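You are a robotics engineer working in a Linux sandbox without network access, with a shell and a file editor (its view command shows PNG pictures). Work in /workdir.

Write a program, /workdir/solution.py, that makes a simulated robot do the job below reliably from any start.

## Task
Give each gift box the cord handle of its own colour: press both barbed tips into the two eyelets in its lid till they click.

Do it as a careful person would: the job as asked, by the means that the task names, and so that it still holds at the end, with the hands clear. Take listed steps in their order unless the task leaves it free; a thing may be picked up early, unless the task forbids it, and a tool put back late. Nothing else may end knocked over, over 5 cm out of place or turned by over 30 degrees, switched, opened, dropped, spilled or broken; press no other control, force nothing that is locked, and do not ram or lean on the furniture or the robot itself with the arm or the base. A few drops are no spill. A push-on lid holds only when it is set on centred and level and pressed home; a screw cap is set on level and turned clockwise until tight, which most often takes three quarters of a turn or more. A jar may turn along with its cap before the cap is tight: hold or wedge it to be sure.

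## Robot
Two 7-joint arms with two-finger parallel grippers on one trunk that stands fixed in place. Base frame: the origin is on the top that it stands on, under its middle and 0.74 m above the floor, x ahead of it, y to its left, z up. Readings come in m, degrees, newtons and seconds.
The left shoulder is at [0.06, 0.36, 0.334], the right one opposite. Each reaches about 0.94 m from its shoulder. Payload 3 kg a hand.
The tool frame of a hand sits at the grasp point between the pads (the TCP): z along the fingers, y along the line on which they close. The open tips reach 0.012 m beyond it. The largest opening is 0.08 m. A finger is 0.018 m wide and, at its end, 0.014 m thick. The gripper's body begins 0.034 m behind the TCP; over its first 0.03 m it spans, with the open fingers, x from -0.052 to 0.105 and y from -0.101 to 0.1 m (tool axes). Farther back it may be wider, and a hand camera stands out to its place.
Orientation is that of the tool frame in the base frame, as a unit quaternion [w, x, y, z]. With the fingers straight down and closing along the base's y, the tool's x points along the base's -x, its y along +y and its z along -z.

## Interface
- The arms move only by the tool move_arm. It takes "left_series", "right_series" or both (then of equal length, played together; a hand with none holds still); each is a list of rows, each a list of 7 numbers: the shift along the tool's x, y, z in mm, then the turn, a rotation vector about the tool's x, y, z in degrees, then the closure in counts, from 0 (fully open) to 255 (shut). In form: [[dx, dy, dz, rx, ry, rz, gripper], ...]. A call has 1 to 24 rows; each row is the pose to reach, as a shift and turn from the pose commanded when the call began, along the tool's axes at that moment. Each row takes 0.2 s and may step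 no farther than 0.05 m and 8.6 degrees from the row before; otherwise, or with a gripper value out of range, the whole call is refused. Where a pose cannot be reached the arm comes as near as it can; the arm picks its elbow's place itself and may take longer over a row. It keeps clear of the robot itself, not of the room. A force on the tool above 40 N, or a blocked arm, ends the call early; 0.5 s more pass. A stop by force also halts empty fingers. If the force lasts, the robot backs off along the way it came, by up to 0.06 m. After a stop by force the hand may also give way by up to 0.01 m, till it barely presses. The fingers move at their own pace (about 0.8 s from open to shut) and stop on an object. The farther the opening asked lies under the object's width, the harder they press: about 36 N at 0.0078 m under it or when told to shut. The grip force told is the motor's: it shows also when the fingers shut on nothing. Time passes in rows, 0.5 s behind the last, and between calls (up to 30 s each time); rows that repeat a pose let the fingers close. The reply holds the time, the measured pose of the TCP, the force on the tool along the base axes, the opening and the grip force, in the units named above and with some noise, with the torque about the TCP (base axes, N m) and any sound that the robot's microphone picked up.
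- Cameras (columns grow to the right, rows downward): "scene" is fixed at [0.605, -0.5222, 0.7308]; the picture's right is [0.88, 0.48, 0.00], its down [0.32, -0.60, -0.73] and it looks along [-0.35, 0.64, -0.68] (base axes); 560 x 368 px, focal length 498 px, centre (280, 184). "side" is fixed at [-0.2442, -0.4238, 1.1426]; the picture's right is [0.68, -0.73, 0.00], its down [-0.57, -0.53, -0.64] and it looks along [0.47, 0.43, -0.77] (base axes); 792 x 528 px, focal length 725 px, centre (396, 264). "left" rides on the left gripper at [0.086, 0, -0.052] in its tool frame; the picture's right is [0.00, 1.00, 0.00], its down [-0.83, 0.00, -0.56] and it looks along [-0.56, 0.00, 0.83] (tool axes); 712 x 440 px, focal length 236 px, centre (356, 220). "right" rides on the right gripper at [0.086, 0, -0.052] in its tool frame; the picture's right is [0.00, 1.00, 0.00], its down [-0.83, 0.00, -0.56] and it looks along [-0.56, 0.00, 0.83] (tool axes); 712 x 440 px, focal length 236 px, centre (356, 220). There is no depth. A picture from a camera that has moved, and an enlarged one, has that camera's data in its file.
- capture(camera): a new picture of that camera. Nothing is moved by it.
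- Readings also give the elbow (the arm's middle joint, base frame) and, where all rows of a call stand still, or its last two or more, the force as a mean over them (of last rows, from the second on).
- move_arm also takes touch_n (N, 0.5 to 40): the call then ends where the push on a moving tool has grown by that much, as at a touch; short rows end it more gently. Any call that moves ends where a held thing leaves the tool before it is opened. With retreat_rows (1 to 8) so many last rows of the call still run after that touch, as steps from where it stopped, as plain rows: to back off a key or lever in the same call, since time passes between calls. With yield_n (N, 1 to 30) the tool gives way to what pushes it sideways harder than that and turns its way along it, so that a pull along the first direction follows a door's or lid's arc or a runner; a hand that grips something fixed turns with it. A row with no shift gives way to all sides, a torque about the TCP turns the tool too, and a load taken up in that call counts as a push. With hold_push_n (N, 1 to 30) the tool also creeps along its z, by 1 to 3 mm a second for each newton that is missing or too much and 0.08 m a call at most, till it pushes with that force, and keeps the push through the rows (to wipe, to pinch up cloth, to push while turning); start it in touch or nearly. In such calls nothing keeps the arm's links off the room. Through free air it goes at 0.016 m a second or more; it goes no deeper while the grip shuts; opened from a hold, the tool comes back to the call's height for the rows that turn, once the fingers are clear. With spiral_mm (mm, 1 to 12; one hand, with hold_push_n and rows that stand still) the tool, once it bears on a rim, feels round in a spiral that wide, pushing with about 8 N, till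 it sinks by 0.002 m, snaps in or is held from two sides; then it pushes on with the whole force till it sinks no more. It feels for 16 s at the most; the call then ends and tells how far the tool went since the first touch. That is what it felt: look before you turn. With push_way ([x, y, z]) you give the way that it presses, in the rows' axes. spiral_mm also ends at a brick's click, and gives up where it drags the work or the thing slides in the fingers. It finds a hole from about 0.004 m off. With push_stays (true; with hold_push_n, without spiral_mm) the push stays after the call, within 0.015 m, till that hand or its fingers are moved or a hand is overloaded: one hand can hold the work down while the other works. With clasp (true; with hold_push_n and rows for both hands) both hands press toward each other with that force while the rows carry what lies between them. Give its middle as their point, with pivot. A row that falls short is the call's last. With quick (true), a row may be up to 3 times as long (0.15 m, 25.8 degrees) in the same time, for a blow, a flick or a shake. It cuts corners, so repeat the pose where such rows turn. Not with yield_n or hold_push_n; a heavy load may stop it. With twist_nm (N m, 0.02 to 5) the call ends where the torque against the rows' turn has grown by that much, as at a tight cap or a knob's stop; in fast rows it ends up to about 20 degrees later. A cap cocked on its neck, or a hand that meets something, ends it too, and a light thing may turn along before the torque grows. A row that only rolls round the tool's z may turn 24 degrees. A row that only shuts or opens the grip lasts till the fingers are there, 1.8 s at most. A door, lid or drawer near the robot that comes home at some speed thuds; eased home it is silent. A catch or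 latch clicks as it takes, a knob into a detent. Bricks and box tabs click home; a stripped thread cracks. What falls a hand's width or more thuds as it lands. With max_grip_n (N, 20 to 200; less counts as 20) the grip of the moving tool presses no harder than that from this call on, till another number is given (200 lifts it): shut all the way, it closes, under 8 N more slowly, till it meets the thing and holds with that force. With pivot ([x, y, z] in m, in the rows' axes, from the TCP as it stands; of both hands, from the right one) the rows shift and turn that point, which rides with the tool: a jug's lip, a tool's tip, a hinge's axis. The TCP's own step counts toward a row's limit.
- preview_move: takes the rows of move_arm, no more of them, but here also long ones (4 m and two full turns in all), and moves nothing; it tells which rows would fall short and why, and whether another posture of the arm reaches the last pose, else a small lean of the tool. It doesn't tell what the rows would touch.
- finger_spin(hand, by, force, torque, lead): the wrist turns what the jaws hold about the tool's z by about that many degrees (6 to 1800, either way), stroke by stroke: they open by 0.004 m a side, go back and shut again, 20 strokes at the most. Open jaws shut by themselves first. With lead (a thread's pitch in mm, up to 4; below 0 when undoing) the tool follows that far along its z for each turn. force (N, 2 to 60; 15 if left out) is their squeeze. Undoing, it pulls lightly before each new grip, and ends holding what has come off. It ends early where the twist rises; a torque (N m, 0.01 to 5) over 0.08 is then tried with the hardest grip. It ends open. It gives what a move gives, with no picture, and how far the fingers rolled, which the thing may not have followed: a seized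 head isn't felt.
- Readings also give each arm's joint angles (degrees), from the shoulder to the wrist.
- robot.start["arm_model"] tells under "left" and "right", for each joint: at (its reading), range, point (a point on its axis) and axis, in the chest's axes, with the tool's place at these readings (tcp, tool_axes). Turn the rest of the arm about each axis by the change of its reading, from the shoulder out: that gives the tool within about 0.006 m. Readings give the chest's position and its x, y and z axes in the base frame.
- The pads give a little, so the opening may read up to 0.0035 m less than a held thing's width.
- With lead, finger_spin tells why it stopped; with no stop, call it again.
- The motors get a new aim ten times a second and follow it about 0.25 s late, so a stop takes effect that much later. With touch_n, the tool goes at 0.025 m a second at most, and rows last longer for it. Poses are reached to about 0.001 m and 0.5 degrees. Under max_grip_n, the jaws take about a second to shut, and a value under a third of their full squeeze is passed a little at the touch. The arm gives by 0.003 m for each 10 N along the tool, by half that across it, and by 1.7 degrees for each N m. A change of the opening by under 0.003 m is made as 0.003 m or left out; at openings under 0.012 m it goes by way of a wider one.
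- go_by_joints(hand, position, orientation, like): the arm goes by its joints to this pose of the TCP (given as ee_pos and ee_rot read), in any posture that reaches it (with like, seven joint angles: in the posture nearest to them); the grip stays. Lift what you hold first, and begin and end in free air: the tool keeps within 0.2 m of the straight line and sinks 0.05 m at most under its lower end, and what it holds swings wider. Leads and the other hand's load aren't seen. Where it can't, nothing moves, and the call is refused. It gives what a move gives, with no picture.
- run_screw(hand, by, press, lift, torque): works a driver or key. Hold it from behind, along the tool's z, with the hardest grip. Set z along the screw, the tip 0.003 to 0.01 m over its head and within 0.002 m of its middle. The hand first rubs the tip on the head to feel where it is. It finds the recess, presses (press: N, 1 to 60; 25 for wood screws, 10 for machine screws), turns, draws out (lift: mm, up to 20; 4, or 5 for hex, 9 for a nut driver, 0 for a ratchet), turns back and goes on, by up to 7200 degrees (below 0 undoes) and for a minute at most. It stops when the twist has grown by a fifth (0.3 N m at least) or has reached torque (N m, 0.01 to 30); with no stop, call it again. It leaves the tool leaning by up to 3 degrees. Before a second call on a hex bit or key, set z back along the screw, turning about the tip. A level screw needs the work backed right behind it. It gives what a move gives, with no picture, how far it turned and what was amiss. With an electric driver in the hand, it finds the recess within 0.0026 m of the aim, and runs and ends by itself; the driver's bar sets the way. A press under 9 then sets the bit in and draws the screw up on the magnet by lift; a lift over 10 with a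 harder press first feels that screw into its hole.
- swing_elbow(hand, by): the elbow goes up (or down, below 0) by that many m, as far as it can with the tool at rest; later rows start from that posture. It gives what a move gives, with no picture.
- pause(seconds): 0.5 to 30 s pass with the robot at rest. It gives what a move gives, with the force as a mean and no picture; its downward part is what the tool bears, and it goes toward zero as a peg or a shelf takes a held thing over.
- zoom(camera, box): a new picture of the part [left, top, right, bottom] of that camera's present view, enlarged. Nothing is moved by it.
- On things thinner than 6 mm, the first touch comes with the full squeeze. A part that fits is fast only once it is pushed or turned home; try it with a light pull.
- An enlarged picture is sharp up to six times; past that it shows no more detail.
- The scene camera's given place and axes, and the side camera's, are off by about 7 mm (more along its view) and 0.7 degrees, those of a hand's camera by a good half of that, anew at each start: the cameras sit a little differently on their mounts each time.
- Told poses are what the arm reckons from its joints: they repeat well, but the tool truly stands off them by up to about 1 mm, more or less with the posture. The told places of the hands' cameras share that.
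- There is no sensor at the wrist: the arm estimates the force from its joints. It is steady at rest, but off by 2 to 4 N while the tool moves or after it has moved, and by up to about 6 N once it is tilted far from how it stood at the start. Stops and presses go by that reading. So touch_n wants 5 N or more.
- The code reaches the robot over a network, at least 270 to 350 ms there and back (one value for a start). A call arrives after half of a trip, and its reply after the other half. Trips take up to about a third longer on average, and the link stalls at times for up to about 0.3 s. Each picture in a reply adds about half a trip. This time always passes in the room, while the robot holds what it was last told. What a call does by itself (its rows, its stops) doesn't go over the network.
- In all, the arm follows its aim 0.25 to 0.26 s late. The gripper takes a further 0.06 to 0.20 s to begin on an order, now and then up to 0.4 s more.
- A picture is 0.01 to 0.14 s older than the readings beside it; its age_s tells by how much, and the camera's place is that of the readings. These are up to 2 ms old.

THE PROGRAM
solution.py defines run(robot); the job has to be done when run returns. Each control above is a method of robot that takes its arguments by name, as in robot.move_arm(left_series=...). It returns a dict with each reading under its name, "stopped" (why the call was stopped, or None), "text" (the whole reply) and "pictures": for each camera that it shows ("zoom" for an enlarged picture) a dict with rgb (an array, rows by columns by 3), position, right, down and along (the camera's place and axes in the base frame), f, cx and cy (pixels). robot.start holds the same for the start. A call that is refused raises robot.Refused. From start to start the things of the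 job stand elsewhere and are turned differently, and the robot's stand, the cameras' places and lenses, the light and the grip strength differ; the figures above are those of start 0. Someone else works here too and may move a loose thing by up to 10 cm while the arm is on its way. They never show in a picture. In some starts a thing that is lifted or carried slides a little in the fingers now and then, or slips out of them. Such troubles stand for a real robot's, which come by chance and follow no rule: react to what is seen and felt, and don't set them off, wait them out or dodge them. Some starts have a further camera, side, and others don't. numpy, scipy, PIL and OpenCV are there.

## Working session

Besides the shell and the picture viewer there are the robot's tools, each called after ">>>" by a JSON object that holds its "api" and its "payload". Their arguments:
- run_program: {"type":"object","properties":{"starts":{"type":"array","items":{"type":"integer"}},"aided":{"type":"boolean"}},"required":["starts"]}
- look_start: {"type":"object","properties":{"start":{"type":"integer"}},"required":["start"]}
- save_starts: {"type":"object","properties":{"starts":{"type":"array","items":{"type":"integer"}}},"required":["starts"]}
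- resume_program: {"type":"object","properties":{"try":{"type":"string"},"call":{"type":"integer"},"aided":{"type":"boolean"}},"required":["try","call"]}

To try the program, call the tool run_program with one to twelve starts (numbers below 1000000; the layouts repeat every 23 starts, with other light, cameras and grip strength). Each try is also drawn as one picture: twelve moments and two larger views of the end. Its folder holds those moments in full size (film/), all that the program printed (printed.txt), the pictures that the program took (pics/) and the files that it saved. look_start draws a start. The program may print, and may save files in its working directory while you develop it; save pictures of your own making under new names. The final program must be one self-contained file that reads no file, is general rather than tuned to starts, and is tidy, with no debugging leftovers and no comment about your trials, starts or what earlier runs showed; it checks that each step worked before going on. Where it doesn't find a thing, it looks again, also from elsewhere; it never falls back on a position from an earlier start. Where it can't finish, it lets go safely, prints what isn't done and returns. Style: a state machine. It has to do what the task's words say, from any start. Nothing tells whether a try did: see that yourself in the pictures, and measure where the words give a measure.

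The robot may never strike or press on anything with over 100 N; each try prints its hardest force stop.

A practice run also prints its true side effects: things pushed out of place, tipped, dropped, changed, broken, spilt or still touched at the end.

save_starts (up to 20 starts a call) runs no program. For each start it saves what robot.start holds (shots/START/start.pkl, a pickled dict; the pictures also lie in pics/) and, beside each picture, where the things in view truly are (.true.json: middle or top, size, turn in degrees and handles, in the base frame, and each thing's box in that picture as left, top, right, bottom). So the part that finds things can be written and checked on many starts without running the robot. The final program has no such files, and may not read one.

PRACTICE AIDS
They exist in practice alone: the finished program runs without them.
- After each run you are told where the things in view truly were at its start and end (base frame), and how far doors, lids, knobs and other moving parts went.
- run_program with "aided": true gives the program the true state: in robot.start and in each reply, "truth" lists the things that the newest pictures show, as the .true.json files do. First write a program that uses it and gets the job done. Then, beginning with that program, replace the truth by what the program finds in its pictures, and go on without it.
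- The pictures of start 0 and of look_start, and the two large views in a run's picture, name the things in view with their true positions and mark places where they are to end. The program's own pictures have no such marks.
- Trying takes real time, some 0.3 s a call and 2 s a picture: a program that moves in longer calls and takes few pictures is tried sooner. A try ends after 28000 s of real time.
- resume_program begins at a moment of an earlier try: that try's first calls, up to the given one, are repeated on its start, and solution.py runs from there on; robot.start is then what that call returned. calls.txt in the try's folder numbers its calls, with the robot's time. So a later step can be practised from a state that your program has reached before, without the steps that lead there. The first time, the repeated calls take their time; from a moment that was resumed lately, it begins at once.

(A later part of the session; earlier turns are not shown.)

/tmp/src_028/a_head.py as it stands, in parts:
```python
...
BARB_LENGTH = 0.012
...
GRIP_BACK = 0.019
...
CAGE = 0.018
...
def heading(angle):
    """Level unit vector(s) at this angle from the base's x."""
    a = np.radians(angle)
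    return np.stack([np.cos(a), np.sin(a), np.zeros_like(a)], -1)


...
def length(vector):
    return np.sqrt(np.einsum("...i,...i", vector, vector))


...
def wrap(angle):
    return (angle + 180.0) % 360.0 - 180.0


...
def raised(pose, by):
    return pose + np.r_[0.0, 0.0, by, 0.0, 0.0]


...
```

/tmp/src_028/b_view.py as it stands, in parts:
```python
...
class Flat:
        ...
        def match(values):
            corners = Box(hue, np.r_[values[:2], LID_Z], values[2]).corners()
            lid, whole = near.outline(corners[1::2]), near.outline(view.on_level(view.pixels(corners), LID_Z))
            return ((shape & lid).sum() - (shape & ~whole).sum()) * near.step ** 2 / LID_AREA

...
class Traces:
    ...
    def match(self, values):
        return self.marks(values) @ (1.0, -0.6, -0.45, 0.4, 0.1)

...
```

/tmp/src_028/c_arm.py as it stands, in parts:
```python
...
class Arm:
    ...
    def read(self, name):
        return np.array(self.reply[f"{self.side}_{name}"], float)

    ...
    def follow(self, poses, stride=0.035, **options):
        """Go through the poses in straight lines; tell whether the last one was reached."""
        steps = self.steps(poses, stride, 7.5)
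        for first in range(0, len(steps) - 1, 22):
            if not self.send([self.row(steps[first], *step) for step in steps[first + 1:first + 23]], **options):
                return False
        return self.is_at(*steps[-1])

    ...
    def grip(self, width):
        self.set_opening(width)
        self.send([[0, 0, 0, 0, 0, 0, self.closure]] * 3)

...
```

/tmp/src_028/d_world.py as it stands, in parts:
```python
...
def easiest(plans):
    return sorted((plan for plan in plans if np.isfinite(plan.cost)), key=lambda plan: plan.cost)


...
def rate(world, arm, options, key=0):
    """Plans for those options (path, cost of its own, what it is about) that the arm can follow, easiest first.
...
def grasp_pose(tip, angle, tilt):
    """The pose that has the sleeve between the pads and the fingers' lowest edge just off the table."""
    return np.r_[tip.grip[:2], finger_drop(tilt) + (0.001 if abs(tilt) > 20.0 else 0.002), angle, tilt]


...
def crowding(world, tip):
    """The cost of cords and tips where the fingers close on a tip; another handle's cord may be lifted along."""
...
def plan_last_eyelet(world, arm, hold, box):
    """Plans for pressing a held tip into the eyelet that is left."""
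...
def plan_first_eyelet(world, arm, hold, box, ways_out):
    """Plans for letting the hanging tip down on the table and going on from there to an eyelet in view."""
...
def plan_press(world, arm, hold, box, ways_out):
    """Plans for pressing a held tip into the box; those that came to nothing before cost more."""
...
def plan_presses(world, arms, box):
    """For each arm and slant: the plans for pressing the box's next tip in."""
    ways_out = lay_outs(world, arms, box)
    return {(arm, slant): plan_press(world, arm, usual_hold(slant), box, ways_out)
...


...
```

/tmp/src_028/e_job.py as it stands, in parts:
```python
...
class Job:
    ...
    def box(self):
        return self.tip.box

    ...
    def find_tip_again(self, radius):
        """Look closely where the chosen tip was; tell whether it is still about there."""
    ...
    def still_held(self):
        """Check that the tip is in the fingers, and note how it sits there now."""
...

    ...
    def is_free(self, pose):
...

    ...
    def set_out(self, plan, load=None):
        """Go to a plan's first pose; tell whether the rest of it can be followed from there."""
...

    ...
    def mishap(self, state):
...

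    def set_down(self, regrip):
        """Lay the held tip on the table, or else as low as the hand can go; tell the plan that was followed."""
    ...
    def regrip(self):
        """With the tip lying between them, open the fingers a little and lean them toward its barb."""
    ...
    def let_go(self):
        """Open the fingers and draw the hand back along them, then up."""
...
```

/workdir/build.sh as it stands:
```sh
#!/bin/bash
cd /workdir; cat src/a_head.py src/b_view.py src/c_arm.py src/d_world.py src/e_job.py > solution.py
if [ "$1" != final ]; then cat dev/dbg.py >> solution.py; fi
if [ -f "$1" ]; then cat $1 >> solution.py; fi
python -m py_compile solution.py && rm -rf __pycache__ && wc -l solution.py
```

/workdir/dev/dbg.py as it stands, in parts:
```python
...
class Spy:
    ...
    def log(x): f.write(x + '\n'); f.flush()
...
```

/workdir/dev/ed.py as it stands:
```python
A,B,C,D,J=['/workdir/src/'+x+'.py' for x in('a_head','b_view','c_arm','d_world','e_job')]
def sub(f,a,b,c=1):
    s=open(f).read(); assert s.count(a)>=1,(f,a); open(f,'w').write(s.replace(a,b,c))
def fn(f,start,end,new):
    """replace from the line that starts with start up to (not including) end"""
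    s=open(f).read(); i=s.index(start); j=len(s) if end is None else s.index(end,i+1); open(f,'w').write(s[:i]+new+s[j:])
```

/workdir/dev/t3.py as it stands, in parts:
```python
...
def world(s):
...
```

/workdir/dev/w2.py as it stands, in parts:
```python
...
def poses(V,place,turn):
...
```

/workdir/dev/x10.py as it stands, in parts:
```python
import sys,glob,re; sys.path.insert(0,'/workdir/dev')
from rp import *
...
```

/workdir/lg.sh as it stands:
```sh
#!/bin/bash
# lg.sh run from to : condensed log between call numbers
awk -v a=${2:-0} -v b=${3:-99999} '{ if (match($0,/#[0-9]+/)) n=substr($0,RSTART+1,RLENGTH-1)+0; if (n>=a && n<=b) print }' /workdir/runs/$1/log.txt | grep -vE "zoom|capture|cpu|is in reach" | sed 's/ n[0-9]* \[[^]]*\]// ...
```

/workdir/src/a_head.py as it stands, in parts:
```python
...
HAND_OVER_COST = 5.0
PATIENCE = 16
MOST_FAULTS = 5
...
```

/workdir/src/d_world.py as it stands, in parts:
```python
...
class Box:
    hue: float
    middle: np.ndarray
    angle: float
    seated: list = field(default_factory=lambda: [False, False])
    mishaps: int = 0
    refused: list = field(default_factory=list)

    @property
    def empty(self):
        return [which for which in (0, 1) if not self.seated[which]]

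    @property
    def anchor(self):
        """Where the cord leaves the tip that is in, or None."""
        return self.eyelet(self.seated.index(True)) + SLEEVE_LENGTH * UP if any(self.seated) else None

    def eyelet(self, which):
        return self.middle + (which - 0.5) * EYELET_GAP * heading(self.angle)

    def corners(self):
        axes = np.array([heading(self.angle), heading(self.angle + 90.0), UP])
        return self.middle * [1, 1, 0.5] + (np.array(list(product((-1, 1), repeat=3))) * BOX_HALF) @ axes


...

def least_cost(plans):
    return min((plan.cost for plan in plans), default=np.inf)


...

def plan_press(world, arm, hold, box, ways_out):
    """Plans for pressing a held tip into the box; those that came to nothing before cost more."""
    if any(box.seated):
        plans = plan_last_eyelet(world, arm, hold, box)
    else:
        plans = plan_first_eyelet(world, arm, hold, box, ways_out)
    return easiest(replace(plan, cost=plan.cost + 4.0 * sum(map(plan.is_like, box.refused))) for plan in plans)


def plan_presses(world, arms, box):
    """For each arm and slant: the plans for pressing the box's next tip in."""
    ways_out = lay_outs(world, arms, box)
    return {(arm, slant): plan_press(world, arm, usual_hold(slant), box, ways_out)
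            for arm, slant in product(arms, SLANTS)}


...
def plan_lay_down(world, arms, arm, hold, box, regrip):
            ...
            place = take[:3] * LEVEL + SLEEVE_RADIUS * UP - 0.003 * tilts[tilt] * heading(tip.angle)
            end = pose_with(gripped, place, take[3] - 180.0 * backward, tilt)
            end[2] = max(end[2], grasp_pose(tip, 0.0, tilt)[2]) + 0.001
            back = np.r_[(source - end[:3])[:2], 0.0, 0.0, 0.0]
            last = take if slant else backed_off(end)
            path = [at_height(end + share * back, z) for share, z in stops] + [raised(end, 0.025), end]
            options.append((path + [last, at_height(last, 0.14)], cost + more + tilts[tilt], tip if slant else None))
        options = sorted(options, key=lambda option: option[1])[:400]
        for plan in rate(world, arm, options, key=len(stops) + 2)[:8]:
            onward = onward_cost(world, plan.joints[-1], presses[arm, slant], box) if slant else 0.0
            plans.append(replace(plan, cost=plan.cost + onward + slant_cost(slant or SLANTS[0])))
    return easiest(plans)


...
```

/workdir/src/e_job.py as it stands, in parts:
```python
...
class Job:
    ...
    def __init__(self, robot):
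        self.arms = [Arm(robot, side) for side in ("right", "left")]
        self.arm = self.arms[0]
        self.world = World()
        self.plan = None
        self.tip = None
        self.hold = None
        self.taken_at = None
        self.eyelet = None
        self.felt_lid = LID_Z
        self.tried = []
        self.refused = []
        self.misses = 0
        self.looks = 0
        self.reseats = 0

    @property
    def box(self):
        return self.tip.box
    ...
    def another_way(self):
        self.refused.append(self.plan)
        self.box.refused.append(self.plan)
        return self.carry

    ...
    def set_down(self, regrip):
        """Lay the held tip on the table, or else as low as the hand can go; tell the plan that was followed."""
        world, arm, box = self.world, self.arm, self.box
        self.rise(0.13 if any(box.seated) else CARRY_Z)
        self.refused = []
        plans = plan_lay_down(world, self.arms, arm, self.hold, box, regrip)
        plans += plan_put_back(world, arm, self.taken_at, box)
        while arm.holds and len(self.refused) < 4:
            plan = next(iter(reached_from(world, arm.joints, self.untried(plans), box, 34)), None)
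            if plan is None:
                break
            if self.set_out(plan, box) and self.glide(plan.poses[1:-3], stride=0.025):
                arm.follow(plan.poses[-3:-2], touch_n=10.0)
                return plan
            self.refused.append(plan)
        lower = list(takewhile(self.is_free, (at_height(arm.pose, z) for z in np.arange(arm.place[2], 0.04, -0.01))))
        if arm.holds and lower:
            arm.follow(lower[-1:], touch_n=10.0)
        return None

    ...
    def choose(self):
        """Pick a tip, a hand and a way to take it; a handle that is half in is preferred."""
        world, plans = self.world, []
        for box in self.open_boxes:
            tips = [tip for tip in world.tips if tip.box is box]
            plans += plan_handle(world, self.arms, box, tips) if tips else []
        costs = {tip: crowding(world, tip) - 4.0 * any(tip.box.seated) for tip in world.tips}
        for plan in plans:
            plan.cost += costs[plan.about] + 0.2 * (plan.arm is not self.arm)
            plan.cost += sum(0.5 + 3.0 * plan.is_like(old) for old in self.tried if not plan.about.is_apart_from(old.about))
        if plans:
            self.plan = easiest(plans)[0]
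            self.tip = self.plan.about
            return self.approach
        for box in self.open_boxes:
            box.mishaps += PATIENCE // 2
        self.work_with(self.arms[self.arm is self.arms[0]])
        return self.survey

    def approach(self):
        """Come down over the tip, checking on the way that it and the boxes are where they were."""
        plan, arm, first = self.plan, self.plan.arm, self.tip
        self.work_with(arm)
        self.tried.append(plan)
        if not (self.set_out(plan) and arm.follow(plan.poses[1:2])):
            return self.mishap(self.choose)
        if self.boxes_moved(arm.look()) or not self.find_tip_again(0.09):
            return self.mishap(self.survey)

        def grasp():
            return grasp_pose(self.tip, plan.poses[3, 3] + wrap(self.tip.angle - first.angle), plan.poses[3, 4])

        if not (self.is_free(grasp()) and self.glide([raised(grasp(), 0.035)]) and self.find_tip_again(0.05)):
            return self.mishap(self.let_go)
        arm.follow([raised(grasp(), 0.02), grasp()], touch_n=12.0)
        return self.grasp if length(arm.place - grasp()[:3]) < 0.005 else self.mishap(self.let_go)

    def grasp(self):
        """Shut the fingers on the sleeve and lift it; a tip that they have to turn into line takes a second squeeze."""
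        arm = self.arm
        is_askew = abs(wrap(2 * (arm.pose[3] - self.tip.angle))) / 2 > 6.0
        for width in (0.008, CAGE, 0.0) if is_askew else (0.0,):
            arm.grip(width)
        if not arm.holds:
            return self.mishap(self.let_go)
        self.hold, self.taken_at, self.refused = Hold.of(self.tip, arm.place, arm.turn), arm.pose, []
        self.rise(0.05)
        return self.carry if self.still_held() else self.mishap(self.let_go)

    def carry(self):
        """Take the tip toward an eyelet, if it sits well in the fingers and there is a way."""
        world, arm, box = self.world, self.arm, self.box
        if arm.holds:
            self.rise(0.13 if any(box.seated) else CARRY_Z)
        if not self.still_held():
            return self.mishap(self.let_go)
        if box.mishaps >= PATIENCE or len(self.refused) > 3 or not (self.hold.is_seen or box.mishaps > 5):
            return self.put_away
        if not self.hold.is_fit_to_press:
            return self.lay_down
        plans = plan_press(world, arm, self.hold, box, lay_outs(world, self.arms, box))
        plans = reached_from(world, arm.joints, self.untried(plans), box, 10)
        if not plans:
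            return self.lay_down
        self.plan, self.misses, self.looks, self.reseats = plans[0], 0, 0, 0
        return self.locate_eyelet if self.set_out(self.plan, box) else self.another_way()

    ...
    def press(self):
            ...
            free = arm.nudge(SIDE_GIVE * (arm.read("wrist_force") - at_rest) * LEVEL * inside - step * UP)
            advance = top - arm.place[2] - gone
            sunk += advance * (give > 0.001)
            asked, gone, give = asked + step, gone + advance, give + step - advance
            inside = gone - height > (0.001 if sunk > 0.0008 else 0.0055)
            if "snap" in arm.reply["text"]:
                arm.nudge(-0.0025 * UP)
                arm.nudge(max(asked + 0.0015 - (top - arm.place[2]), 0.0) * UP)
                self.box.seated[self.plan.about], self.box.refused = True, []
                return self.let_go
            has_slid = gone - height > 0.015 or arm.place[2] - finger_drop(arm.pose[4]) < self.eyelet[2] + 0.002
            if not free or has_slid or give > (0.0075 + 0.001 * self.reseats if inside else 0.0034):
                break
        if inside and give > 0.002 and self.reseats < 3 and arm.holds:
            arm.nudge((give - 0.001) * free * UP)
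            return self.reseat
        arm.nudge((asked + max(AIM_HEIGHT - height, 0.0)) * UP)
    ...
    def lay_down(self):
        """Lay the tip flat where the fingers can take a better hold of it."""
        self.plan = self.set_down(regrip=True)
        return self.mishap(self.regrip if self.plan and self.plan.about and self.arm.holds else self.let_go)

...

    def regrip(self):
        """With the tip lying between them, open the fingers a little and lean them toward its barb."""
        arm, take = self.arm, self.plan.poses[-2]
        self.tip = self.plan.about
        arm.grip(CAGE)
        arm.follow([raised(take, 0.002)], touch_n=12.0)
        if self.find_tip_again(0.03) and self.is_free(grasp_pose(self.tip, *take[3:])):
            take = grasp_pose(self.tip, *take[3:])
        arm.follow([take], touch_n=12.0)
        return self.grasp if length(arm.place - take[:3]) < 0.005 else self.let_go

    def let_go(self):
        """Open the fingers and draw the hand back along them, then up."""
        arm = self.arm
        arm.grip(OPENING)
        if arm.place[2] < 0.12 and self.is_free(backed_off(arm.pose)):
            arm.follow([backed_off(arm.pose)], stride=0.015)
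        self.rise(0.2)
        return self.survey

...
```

```bash
cd /workdir; cat > /tmp/p.py <<'E'
import sys; sys.path.insert(0,'/workdir/dev')
from ed import *
sub(A,"PATIENCE = 16","PATIENCE = 24")
sub(D,"    refused: list = field(default_factory=list)\n","    tried: list = field(default_factory=list)\n")
sub(D,'''def least_cost(plans):''','''def fresh_first(plans, box):
    """The plans, easiest first; those that were tried before for the box's next tip cost more."""
    return easiest(replace(plan, cost=plan.cost + 4.0 * sum(map(plan.is_like, box.tried))) for plan in plans)


def least_cost(plans):''')
fn(D,"def plan_press(world","def plan_presses(",'''def plan_press(world, arm, hold, box, ways_out):
    """Plans for pressing a held tip into the box."""
    if any(box.seated):
        return fresh_first(plan_last_eyelet(world, arm, hold, box), box)
    return fresh_first(plan_first_eyelet(world, arm, hold, box, ways_out), box)


''')
sub(D,'''        for plan in rate(world, arm, options, key=len(stops) + 2)[:8]:''','''        for plan in fresh_first(rate(world, arm, options, key=len(stops) + 2), box)[:8]:''')
sub(J,"        self.box.refused.append(self.plan)\n","        self.box.tried.append(self.plan)\n")
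sub(J,"self.box.seated[self.plan.about], self.box.refused = True, []","self.box.seated[self.plan.about], self.box.tried = True, []")
sub(J,"        self.reseats = 0\n","        self.reseats = 0\n        self.regrips = 0\n        self.creep = 0.0\n")
sub(J,'''                arm.follow(plan.poses[-3:-2], touch_n=10.0)
                return plan
''','''                arm.follow(plan.poses[-3:-2], touch_n=10.0)
                box.tried += [plan] if self.regrips else []
                return plan
''')
sub(J,'''        """Pick a tip, a hand and a way to take it; a handle that is half in is preferred."""''','''        """Pick a tip, a hand and a way to take it; a handle that is half in comes first, a troublesome one last."""''')
sub(J,'''        costs = {tip: crowding(world, tip) - 4.0 * any(tip.box.seated) for tip in world.tips}
''','''        costs = {tip: crowding(world, tip) - 4.0 * any(tip.box.seated) + 2.0 * max(tip.box.mishaps - 5, 0)
                 for tip in world.tips}
''')
sub(J,'''        self.tried.append(plan)
        if not (self.set_out(plan)''','''        self.tried.append(plan)
        self.regrips, self.creep = 0, 0.0
        if not (self.set_out(plan)''')
sub(J,'''        return self.carry if self.still_held() else self.mishap(self.let_go)

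    def carry''','''        if not self.still_held():
            return self.mishap(self.let_go)
        self.creep += 0.6 * (self.hold.stick_out - BARB_LENGTH - GRIP_BACK)
        return self.carry

    def carry''')
sub(J,'''        self.plan = self.set_down(regrip=True)
''','''        self.plan = self.set_down(regrip=self.regrips < 3)
''')
fn(J,"    def regrip(self):","    def let_go(self):",'''    def regrip(self):
        """With the tip lying between them, open the fingers a little and lean them toward its barb.

        A tip that its cord holds askew creeps forward under the squeeze, so it is taken nearer to its barb.
        """
        arm, take = self.arm, self.plan.poses[-2]
        self.tip, self.regrips = self.plan.about, self.regrips + 1
        arm.grip(CAGE)
        arm.follow([raised(take, 0.002)], touch_n=12.0)
        self.find_tip_again(0.03)
        ahead = np.clip(self.creep + abs(wrap(self.tip.angle - self.plan.about.angle)) / 8000, -0.002, 0.007)
        better = grasp_pose(self.tip, *take[3:]) + np.r_[ahead * heading(self.tip.angle), 0.0, 0.0]
        take = better if self.is_free(better) else take
        arm.follow([take], touch_n=12.0)
        return self.grasp if length(arm.place - take[:3]) < 0.005 else self.let_go

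''')
E
python /tmp/p.py; grep -n "refused" src/*.py; ./lg.sh 028_start144 255 300 200 | grep -v "move_arm"; ./lg.sh 028_start138 290 320 200
```

```text
src/e_job.py:19:        self.refused = []
src/e_job.py:155:        return [plan for plan in plans if not any(plan.is_like(old) for old in self.refused)]
src/e_job.py:158:        self.refused.append(self.plan)
src/e_job.py:170:        self.refused = []
src/e_job.py:173:        while arm.holds and len(self.refused) < 4:
src/e_job.py:181:            self.refused.append(plan)
src/e_job.py:305:        self.hold, self.taken_at, self.refused = Hold.of(self.tip, arm.place, arm.turn), arm.pose, []
src/e_job.py:319:        if box.mishaps >= PATIENCE or len(self.refused) > 3 or not (self.hold.is_seen or box.mishaps > 5):
grasp @463.1 #255
 hold [13.0364 0. 29.0868] 50.2 -> [15.5499 0.4995 29.5054] 47.4 y1.3
carry @469.3 #260
 hold [15.5499 0.4995 29.5054] 47.4 -> [15.4205 0.6537 29.349 ] 47.4 y1.0
 #263 477.4 go_by_joints r -> [ 0.3678 -0.0734 0.172 ] F [-2.5 0.2 -0.6] w 0.0109 q [ 94. 3. -65. 146. 57. 58. -65.]
 #264 480.2 go_by_joints r -> [ 0.4432 -0.1323 0.1726] F [ 1.7 0.5 -0.4] w 0.0109 q [ 133. 32. -88. 152. 136. 21. -106.]
 plan right hue -19 cost 3.8 first [ 0.443 -0.132 0.173 30. 42.554] last [ 0.408 -0.152 0.15 30. 42.554] about 0
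locate_eyelet @480.2 #265
 hold [15.4205 0.6537 29.349 ] 47.4 -> [13.2796 0.8844 32.4149] 48.4 y0.4
 boxes -79 [0.4495 0.0979] 111.6 [1 1] m0; -19 [ 0.4392 -0.0922] 109.0 [0 1] m1; 130 [ 0.4049 -0.2789] 86.8 [1 1] m0
 eyelet [ 0.4509 -0.1263 0.0605] felt 0.0605
line_up @488.2 #271
 hold [13.2796 0.8844 32.4149] 48.4 -> [14.885 0.5301 34.3307] 48.4 y0.4
 boxes -79 [0.4495 0.0979] 111.6 [1 1] m0; -19 [ 0.4392 -0.0922] 109.0 [0 1] m1; 130 [ 0.4049 -0.2789] 86.8 [1 1] m0
 eyelet [ 0.4511 -0.1266 0.0605] felt 0.0605
aim @488.2 #273
carry @488.2 #273
 hold [14.885 0.5301 34.3307] 48.4 -> [15.029 0.4782 34.4948] 48.4 y0.4
 plan right hue -19 cost 3.8 first [ 0.443 -0.132 0.173 30. 42.554] last [ 0.408 -0.152 0.15 30. 42.554] about 0
lay_down @490.4 #275
 #276 499.8 go_by_joints r -> [ 0.3987 -0.0311 0.146 ] F [ 0.7 -0.3 0.1] w 0.0109 q [ 90. 9. -45. 142. 18. 32. -71.]
 #277 503.6 go_by_joints r -> [0.3563 0.0703 0.1198] F [ 2.6 -0.6 -0.7] w 0.0109 q [ 62. 16. -0. 137. -101. 36. -36.]
 plan right hue -19 cost 7.5 first [ 0.356 0.07 0.12 190. -48.406] last [ 0.361 0.07 0.14 190. -43. ] about 
regrip @507.3 #280
 tip [0.3796 0.0734 0.0063] -> along 1.7 side -0.2 turn 26 s1.22
grasp @511.5 #284
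 hold [16.4261 0. 27.6108] 42.8 -> [19.3611 -0.4202 31.2179] 42.8 y1.5
carry @517.1 #289
 hold [19.3611 -0.4202 31.2179] 42.8 -> [20.7769 0.0827 30.2612] 41.6 y1.8
 plan right hue -19 cost 7.5 first [ 0.356 0.07 0.12 190. -48.406] last [ 0.361 0.07 0.14 190. -43. ] about 
lay_down @521.2 #291
 #292 530.6 go_by_joints r -> [0.3174 0.0374 0.1201] F [ 1.9 0.8 -1.2] w 0.0111 q [ 51. 10. 5. 144. -124. 22. -34.]
 plan right hue -19 cost 4.7 first [ 0.317 0.037 0.12 210. -41.604] last [ 0.321 0.04 0.14 210. -43. ] about 
regrip @534.4 #295
 tip [0.3374 0.0491 0.0063] -> along 1.0 side 3.4 turn 2 s1.26
grasp @538.6 #299
 hold [24.4553 0. 22.5813] 27.6 -> [24.5567 1.8471 22.7026] 27.6 y1.3
carry @519.0 #290
 #291 523.2 move_arm l -> [ 0.38 -0.2842 0.1296] F [-0.4 -2.8 -1.2] w 0.0108 q [68. 38. -7. 98. 48. 32. 96.]
 hold [24.5567 1.8471 22.7026] 27.6 -> [24.7396 1.7517 22.9186] 27.6 y1.3
 #293 go_by_joints REFUSED it found no way there; nothing moved
 #294 531.4 go_by_joints l -> [ 0.4428 -0.1619 0.146 ] F [-1.9 -3. -3.3] w 0.0108 q [ 65. 28. -9. 114. -49. 32. -51.]
 #295 go_by_joints REFUSED it found no way there; nothing moved
 #296 535.7 go_by_joints l -> [ 0.4593 -0.1224 0.1645] F [-4. -2.1 -2.3] w 0.0108 q [ 65. 22. -12. 122. -97. 31. -124.]
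 #297 539.5 go_by_joints l -> [ 0.4525 -0.0891 0.1726] F [-1.4 -2.2 -2.9] w 0.0108 q [ 67. 17. -16. 130. -144. 30. -198.]
 plan left hue 130 cost 40.6 first [ 0.452 -0.089 0.173 -30. 62.434] last [ 0.406 -0.062 0.134 -30. 62.434] about 1
locate_eyelet @539.5 #298
 hold [24.7396 1.7517 22.9186] 27.6 -> [25.531 1.0536 23.8365] 27.6 y-0.4
 #302 544.8 move_arm l -> [ 0.4946 -0.1076 0.1727] F [-0.9 -0.5 -2. ] w 0.0108 q [ 64. 22. -16. 121. -147. 26. -196.]
 #303 546.3 move_arm l -> [ 0.495 -0.1078 0.1172] F [-2.9 -0.4 -1.9] w 0.0108 q [ 63. 29. -14. 119. -150. 31. -191.]
 #304 547.7 move_arm l -> [ 0.4504 -0.0841 0.122 ] F [-1.4 -1.7 0.6] w 0.0108 q [ 66. 23. -14. 129. -148. 35. -191.]
 boxes -79 [0.4502 0.2375] 101.3 [1 1] m0; -21 [0.4362 0.0452] 95.7 [1 1] m0; 130 [ 0.4424 -0.1207] 62.9 [1 0] m1
 eyelet [ 0.4588 -0.0886 0.0605] felt 0.0605
line_up @547.7 #304
 hold [25.531 1.0536 23.8365] 27.6 -> [29.4846 1.2988 22.3505] 24.9 y0.4
 boxes -79 [0.4502 0.2375] 101.3 [1 1] m0; -21 [0.4362 0.0452] 95.7 [1 1] m0; 130 [ 0.4424 -0.1207] 62.9 [1 0] m1
 eyelet [ 0.4588 -0.0886 0.0605] felt 0.0605
aim @547.7 #306
carry @547.7 #306
 #307 552.0 move_arm l -> [ 0.4496 -0.0842 0.1299] F [-1.8 -0.7 -2.1] w 0.0108 q [ 66. 22. -14. 130. -148. 34. -192.]
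 hold [29.4846 1.2988 22.3505] 24.9 -> [29.4462 1.597 22.3088] 24.9 y0.4
 plan left hue 130 cost 40.6 first [ 0.452 -0.089 0.173 -30. 62.434] last [ 0.406 -0.062 0.134 -30. 62.434] about 1
lay_down @552.0 #308
 #309 564.1 go_by_joints l -> [ 0.3833 -0.1656 0.1445] F [-1.8 -2.5 -3.8] w 0.0108 q [ 58. 23. 4. 123. -104. 31. -143.]
 #310 567.3 go_by_joints l -> [ 0.316 -0.2464 0.1199] F [ 0.4 -0.4 -0.2] w 0.0108 q [ 47. 33. 21. 112. -61. 28. -94.]
 #312 569.3 move_arm l -> [ 0.316 -0.2468 0.0413] F [-1.7 -2.2 -2.9] w 0.0108 q [ 51. 43. 16. 107. -70. 25. -85.]
 #313 571.1 move_arm l -> [ 0.3155 -0.2466 0.0176] F [-0.8 0.2 -0.2] w 0.0108 q [ 52. 46. 14. 105. -73. 24. -83.]
 plan left hue 130 cost 7.5 first [ 0.316 -0.247 0.12 510. -24.926] last [ 0.32 -0.251 0.14 510. -50. ] about 
regrip @571.1 #313
 #314 572.8 move_arm l -> [ 0.3155 -0.2465 0.0173] F [-0.7 0.1 -0.3] w 0.0179 q [ 52. 46. 14. 105. -73. 24. -83.]
 #315 574.6 move_arm l -> [ 0.3205 -0.2507 0.0174] F [-2. -0.7 0.3] w 0.0179 q [ 68. 45. 2. 106. -113. 33. -37.]
 tip [ 0.336 -0.26 0.0063] -> along -0.8 side 3.2 turn -12 s1.25
 #317 576.3 move_arm l -> [ 0.3196 -0.2473 0.0155] F [-1.3 -2.2 -0.3] w 0.0179 q [ 68. 45. 2. 106. -114. 33. -36.]
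grasp @576.3 #317
 #318 578.2 move_arm l -> [ 0.3195 -0.2473 0.0154] F [-1.3 -2.2 -0.1] w 0.0110 q [ 68. 45. 2. 106. -114. 33. -36.]
 #319 579.8 move_arm l -> [ 0.3195 -0.2473 0.0154] F [-1.3 -2.1 -0.2] w 0.0182 q [ 68. 45. 2. 106. -114. 33. -36.]
 #320 581.4 move_arm l -> [ 0.3195 -0.2473 0.0153] F [-1.1 -2.1 -0.1] w 0.0108 q [ 68. 45. 2. 106. -114. 33. -36.]
```

```bash
cd /workdir; cat > dev/x12.py <<'E'
import sys,glob,re,numpy as np
from collections import Counter
C=Counter()
for d in sorted(glob.glob('/workdir/runs/0*')):
    if int(d.split('/')[-1][:3])<int(sys.argv[1]): continue
    try: L=open(d+'/log.txt').read().split('\n')
    except Exception: continue
    st=[(i,l.split()[0],int(l.split('#')[1])) for i,l in enumerate(L) if re.match(r'^[a-z_]+ @',l)]
    for k,(i,name,n) in enumerate(st[:-1]):
        if name!='carry': continue
        pl=[x for x in L[i:st[k+1][0]] if x.startswith('  plan')]
        if not pl or not re.search(r'about \d',pl[0]) or st[k+1][1] not in('locate_eyelet','carry'): continue
        c=float(re.search(r'cost ([-\d.]+)',pl[0])[1]); nxt=[s[1] for s in st[k+1:k+5]]
        ok=nxt[-1]=='press'
        b=[x for x in(0,2,4,6,8,10,14,20) if x<=max(c,0)][-1]; C[b,ok]+=1
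        if c>10: print(d[-12:],n,c,nxt)
for b in (0,2,4,6,8,10,14,20): print(b,C[b,True],C[b,False])
E
python dev/x12.py 24
```

```text
/024_start97 191 15.5 ['locate_eyelet', 'line_up', 'aim', 'press']
027_start120 239 12.5 ['carry', 'lay_down', 'regrip', 'grasp']
027_start120 284 13.1 ['carry', 'lay_down', 'regrip', 'grasp']
028_start138 290 40.6 ['locate_eyelet', 'line_up', 'aim', 'carry']
028_start139 178 10.1 ['locate_eyelet', 'line_up', 'aim', 'press']
028_start143 254 10.6 ['locate_eyelet', 'line_up', 'aim', 'press']
028_start146 216 10.4 ['locate_eyelet', 'line_up', 'aim', 'press']
0 71 4
2 105 19
4 48 1
6 9 1
8 8 1
10 3 2
14 1 0
20 0 1
```

```bash
cd /workdir; cat > /tmp/p.py <<'E'
import sys; sys.path.insert(0,'/workdir/dev')
from ed import *
sub(J,'''        if not plans:
            return self.lay_down
''','''        if least_cost(plans) > (100.0 if self.regrips else 14.0):
            return self.lay_down
''')
E
python /tmp/p.py; sed -i 's/if c>10: print/if not ok: print/' dev/x12.py; python dev/x12.py 25 | head -40
```

```text
025_start102 41 2.2 ['carry', 'locate_eyelet', 'line_up', 'aim']
/025_start92 84 2.8 ['carry', 'locate_eyelet', 'line_up', 'aim']
026_start102 41 2.2 ['carry', 'locate_eyelet', 'line_up', 'aim']
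027_start120 239 12.5 ['carry', 'lay_down', 'regrip', 'grasp']
027_start120 284 13.1 ['carry', 'lay_down', 'regrip', 'grasp']
027_start120 328 6.6 ['carry', 'locate_eyelet', 'line_up', 'aim']
027_start121 149 2.3 ['locate_eyelet', 'carry', 'locate_eyelet', 'line_up']
027_start121 259 4.0 ['carry', 'lay_down', 'regrip', 'grasp']
027_start121 277 3.5 ['carry', 'lay_down', 'regrip', 'grasp']
027_start121 295 3.5 ['carry', 'lay_down', 'regrip', 'grasp']
027_start121 313 3.6 ['carry', 'lay_down', 'regrip', 'grasp']
027_start121 331 3.6 ['carry', 'lay_down', 'regrip', 'grasp']
027_start121 349 3.6 ['carry', 'lay_down', 'regrip', 'grasp']
027_start121 367 3.6 ['carry', 'lay_down', 'regrip', 'grasp']
027_start121 385 3.5 ['carry', 'lay_down', 'regrip', 'grasp']
027_start123 99 1.7 ['locate_eyelet', 'carry', 'lay_down', 'regrip']
027_start123 176 8.7 ['carry', 'locate_eyelet', 'line_up', 'aim']
027_start125 223 1.9 ['carry', 'locate_eyelet', 'line_up', 'aim']
027_start125 226 3.4 ['locate_eyelet', 'line_up', 'aim', 'carry']
027_start126 224 1.6 ['carry', 'locate_eyelet', 'line_up', 'aim']
028_start138 290 40.6 ['locate_eyelet', 'line_up', 'aim', 'carry']
028_start144 260 3.8 ['locate_eyelet', 'line_up', 'aim', 'carry']
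0 49 3
2 77 13
4 35 1
6 4 1
8 6 1
10 3 2
14 0 0
20 0 1
```

```bash
cd /workdir; ./build.sh; cp -r src /tmp/src_029
```

```text
1849 solution.py
```

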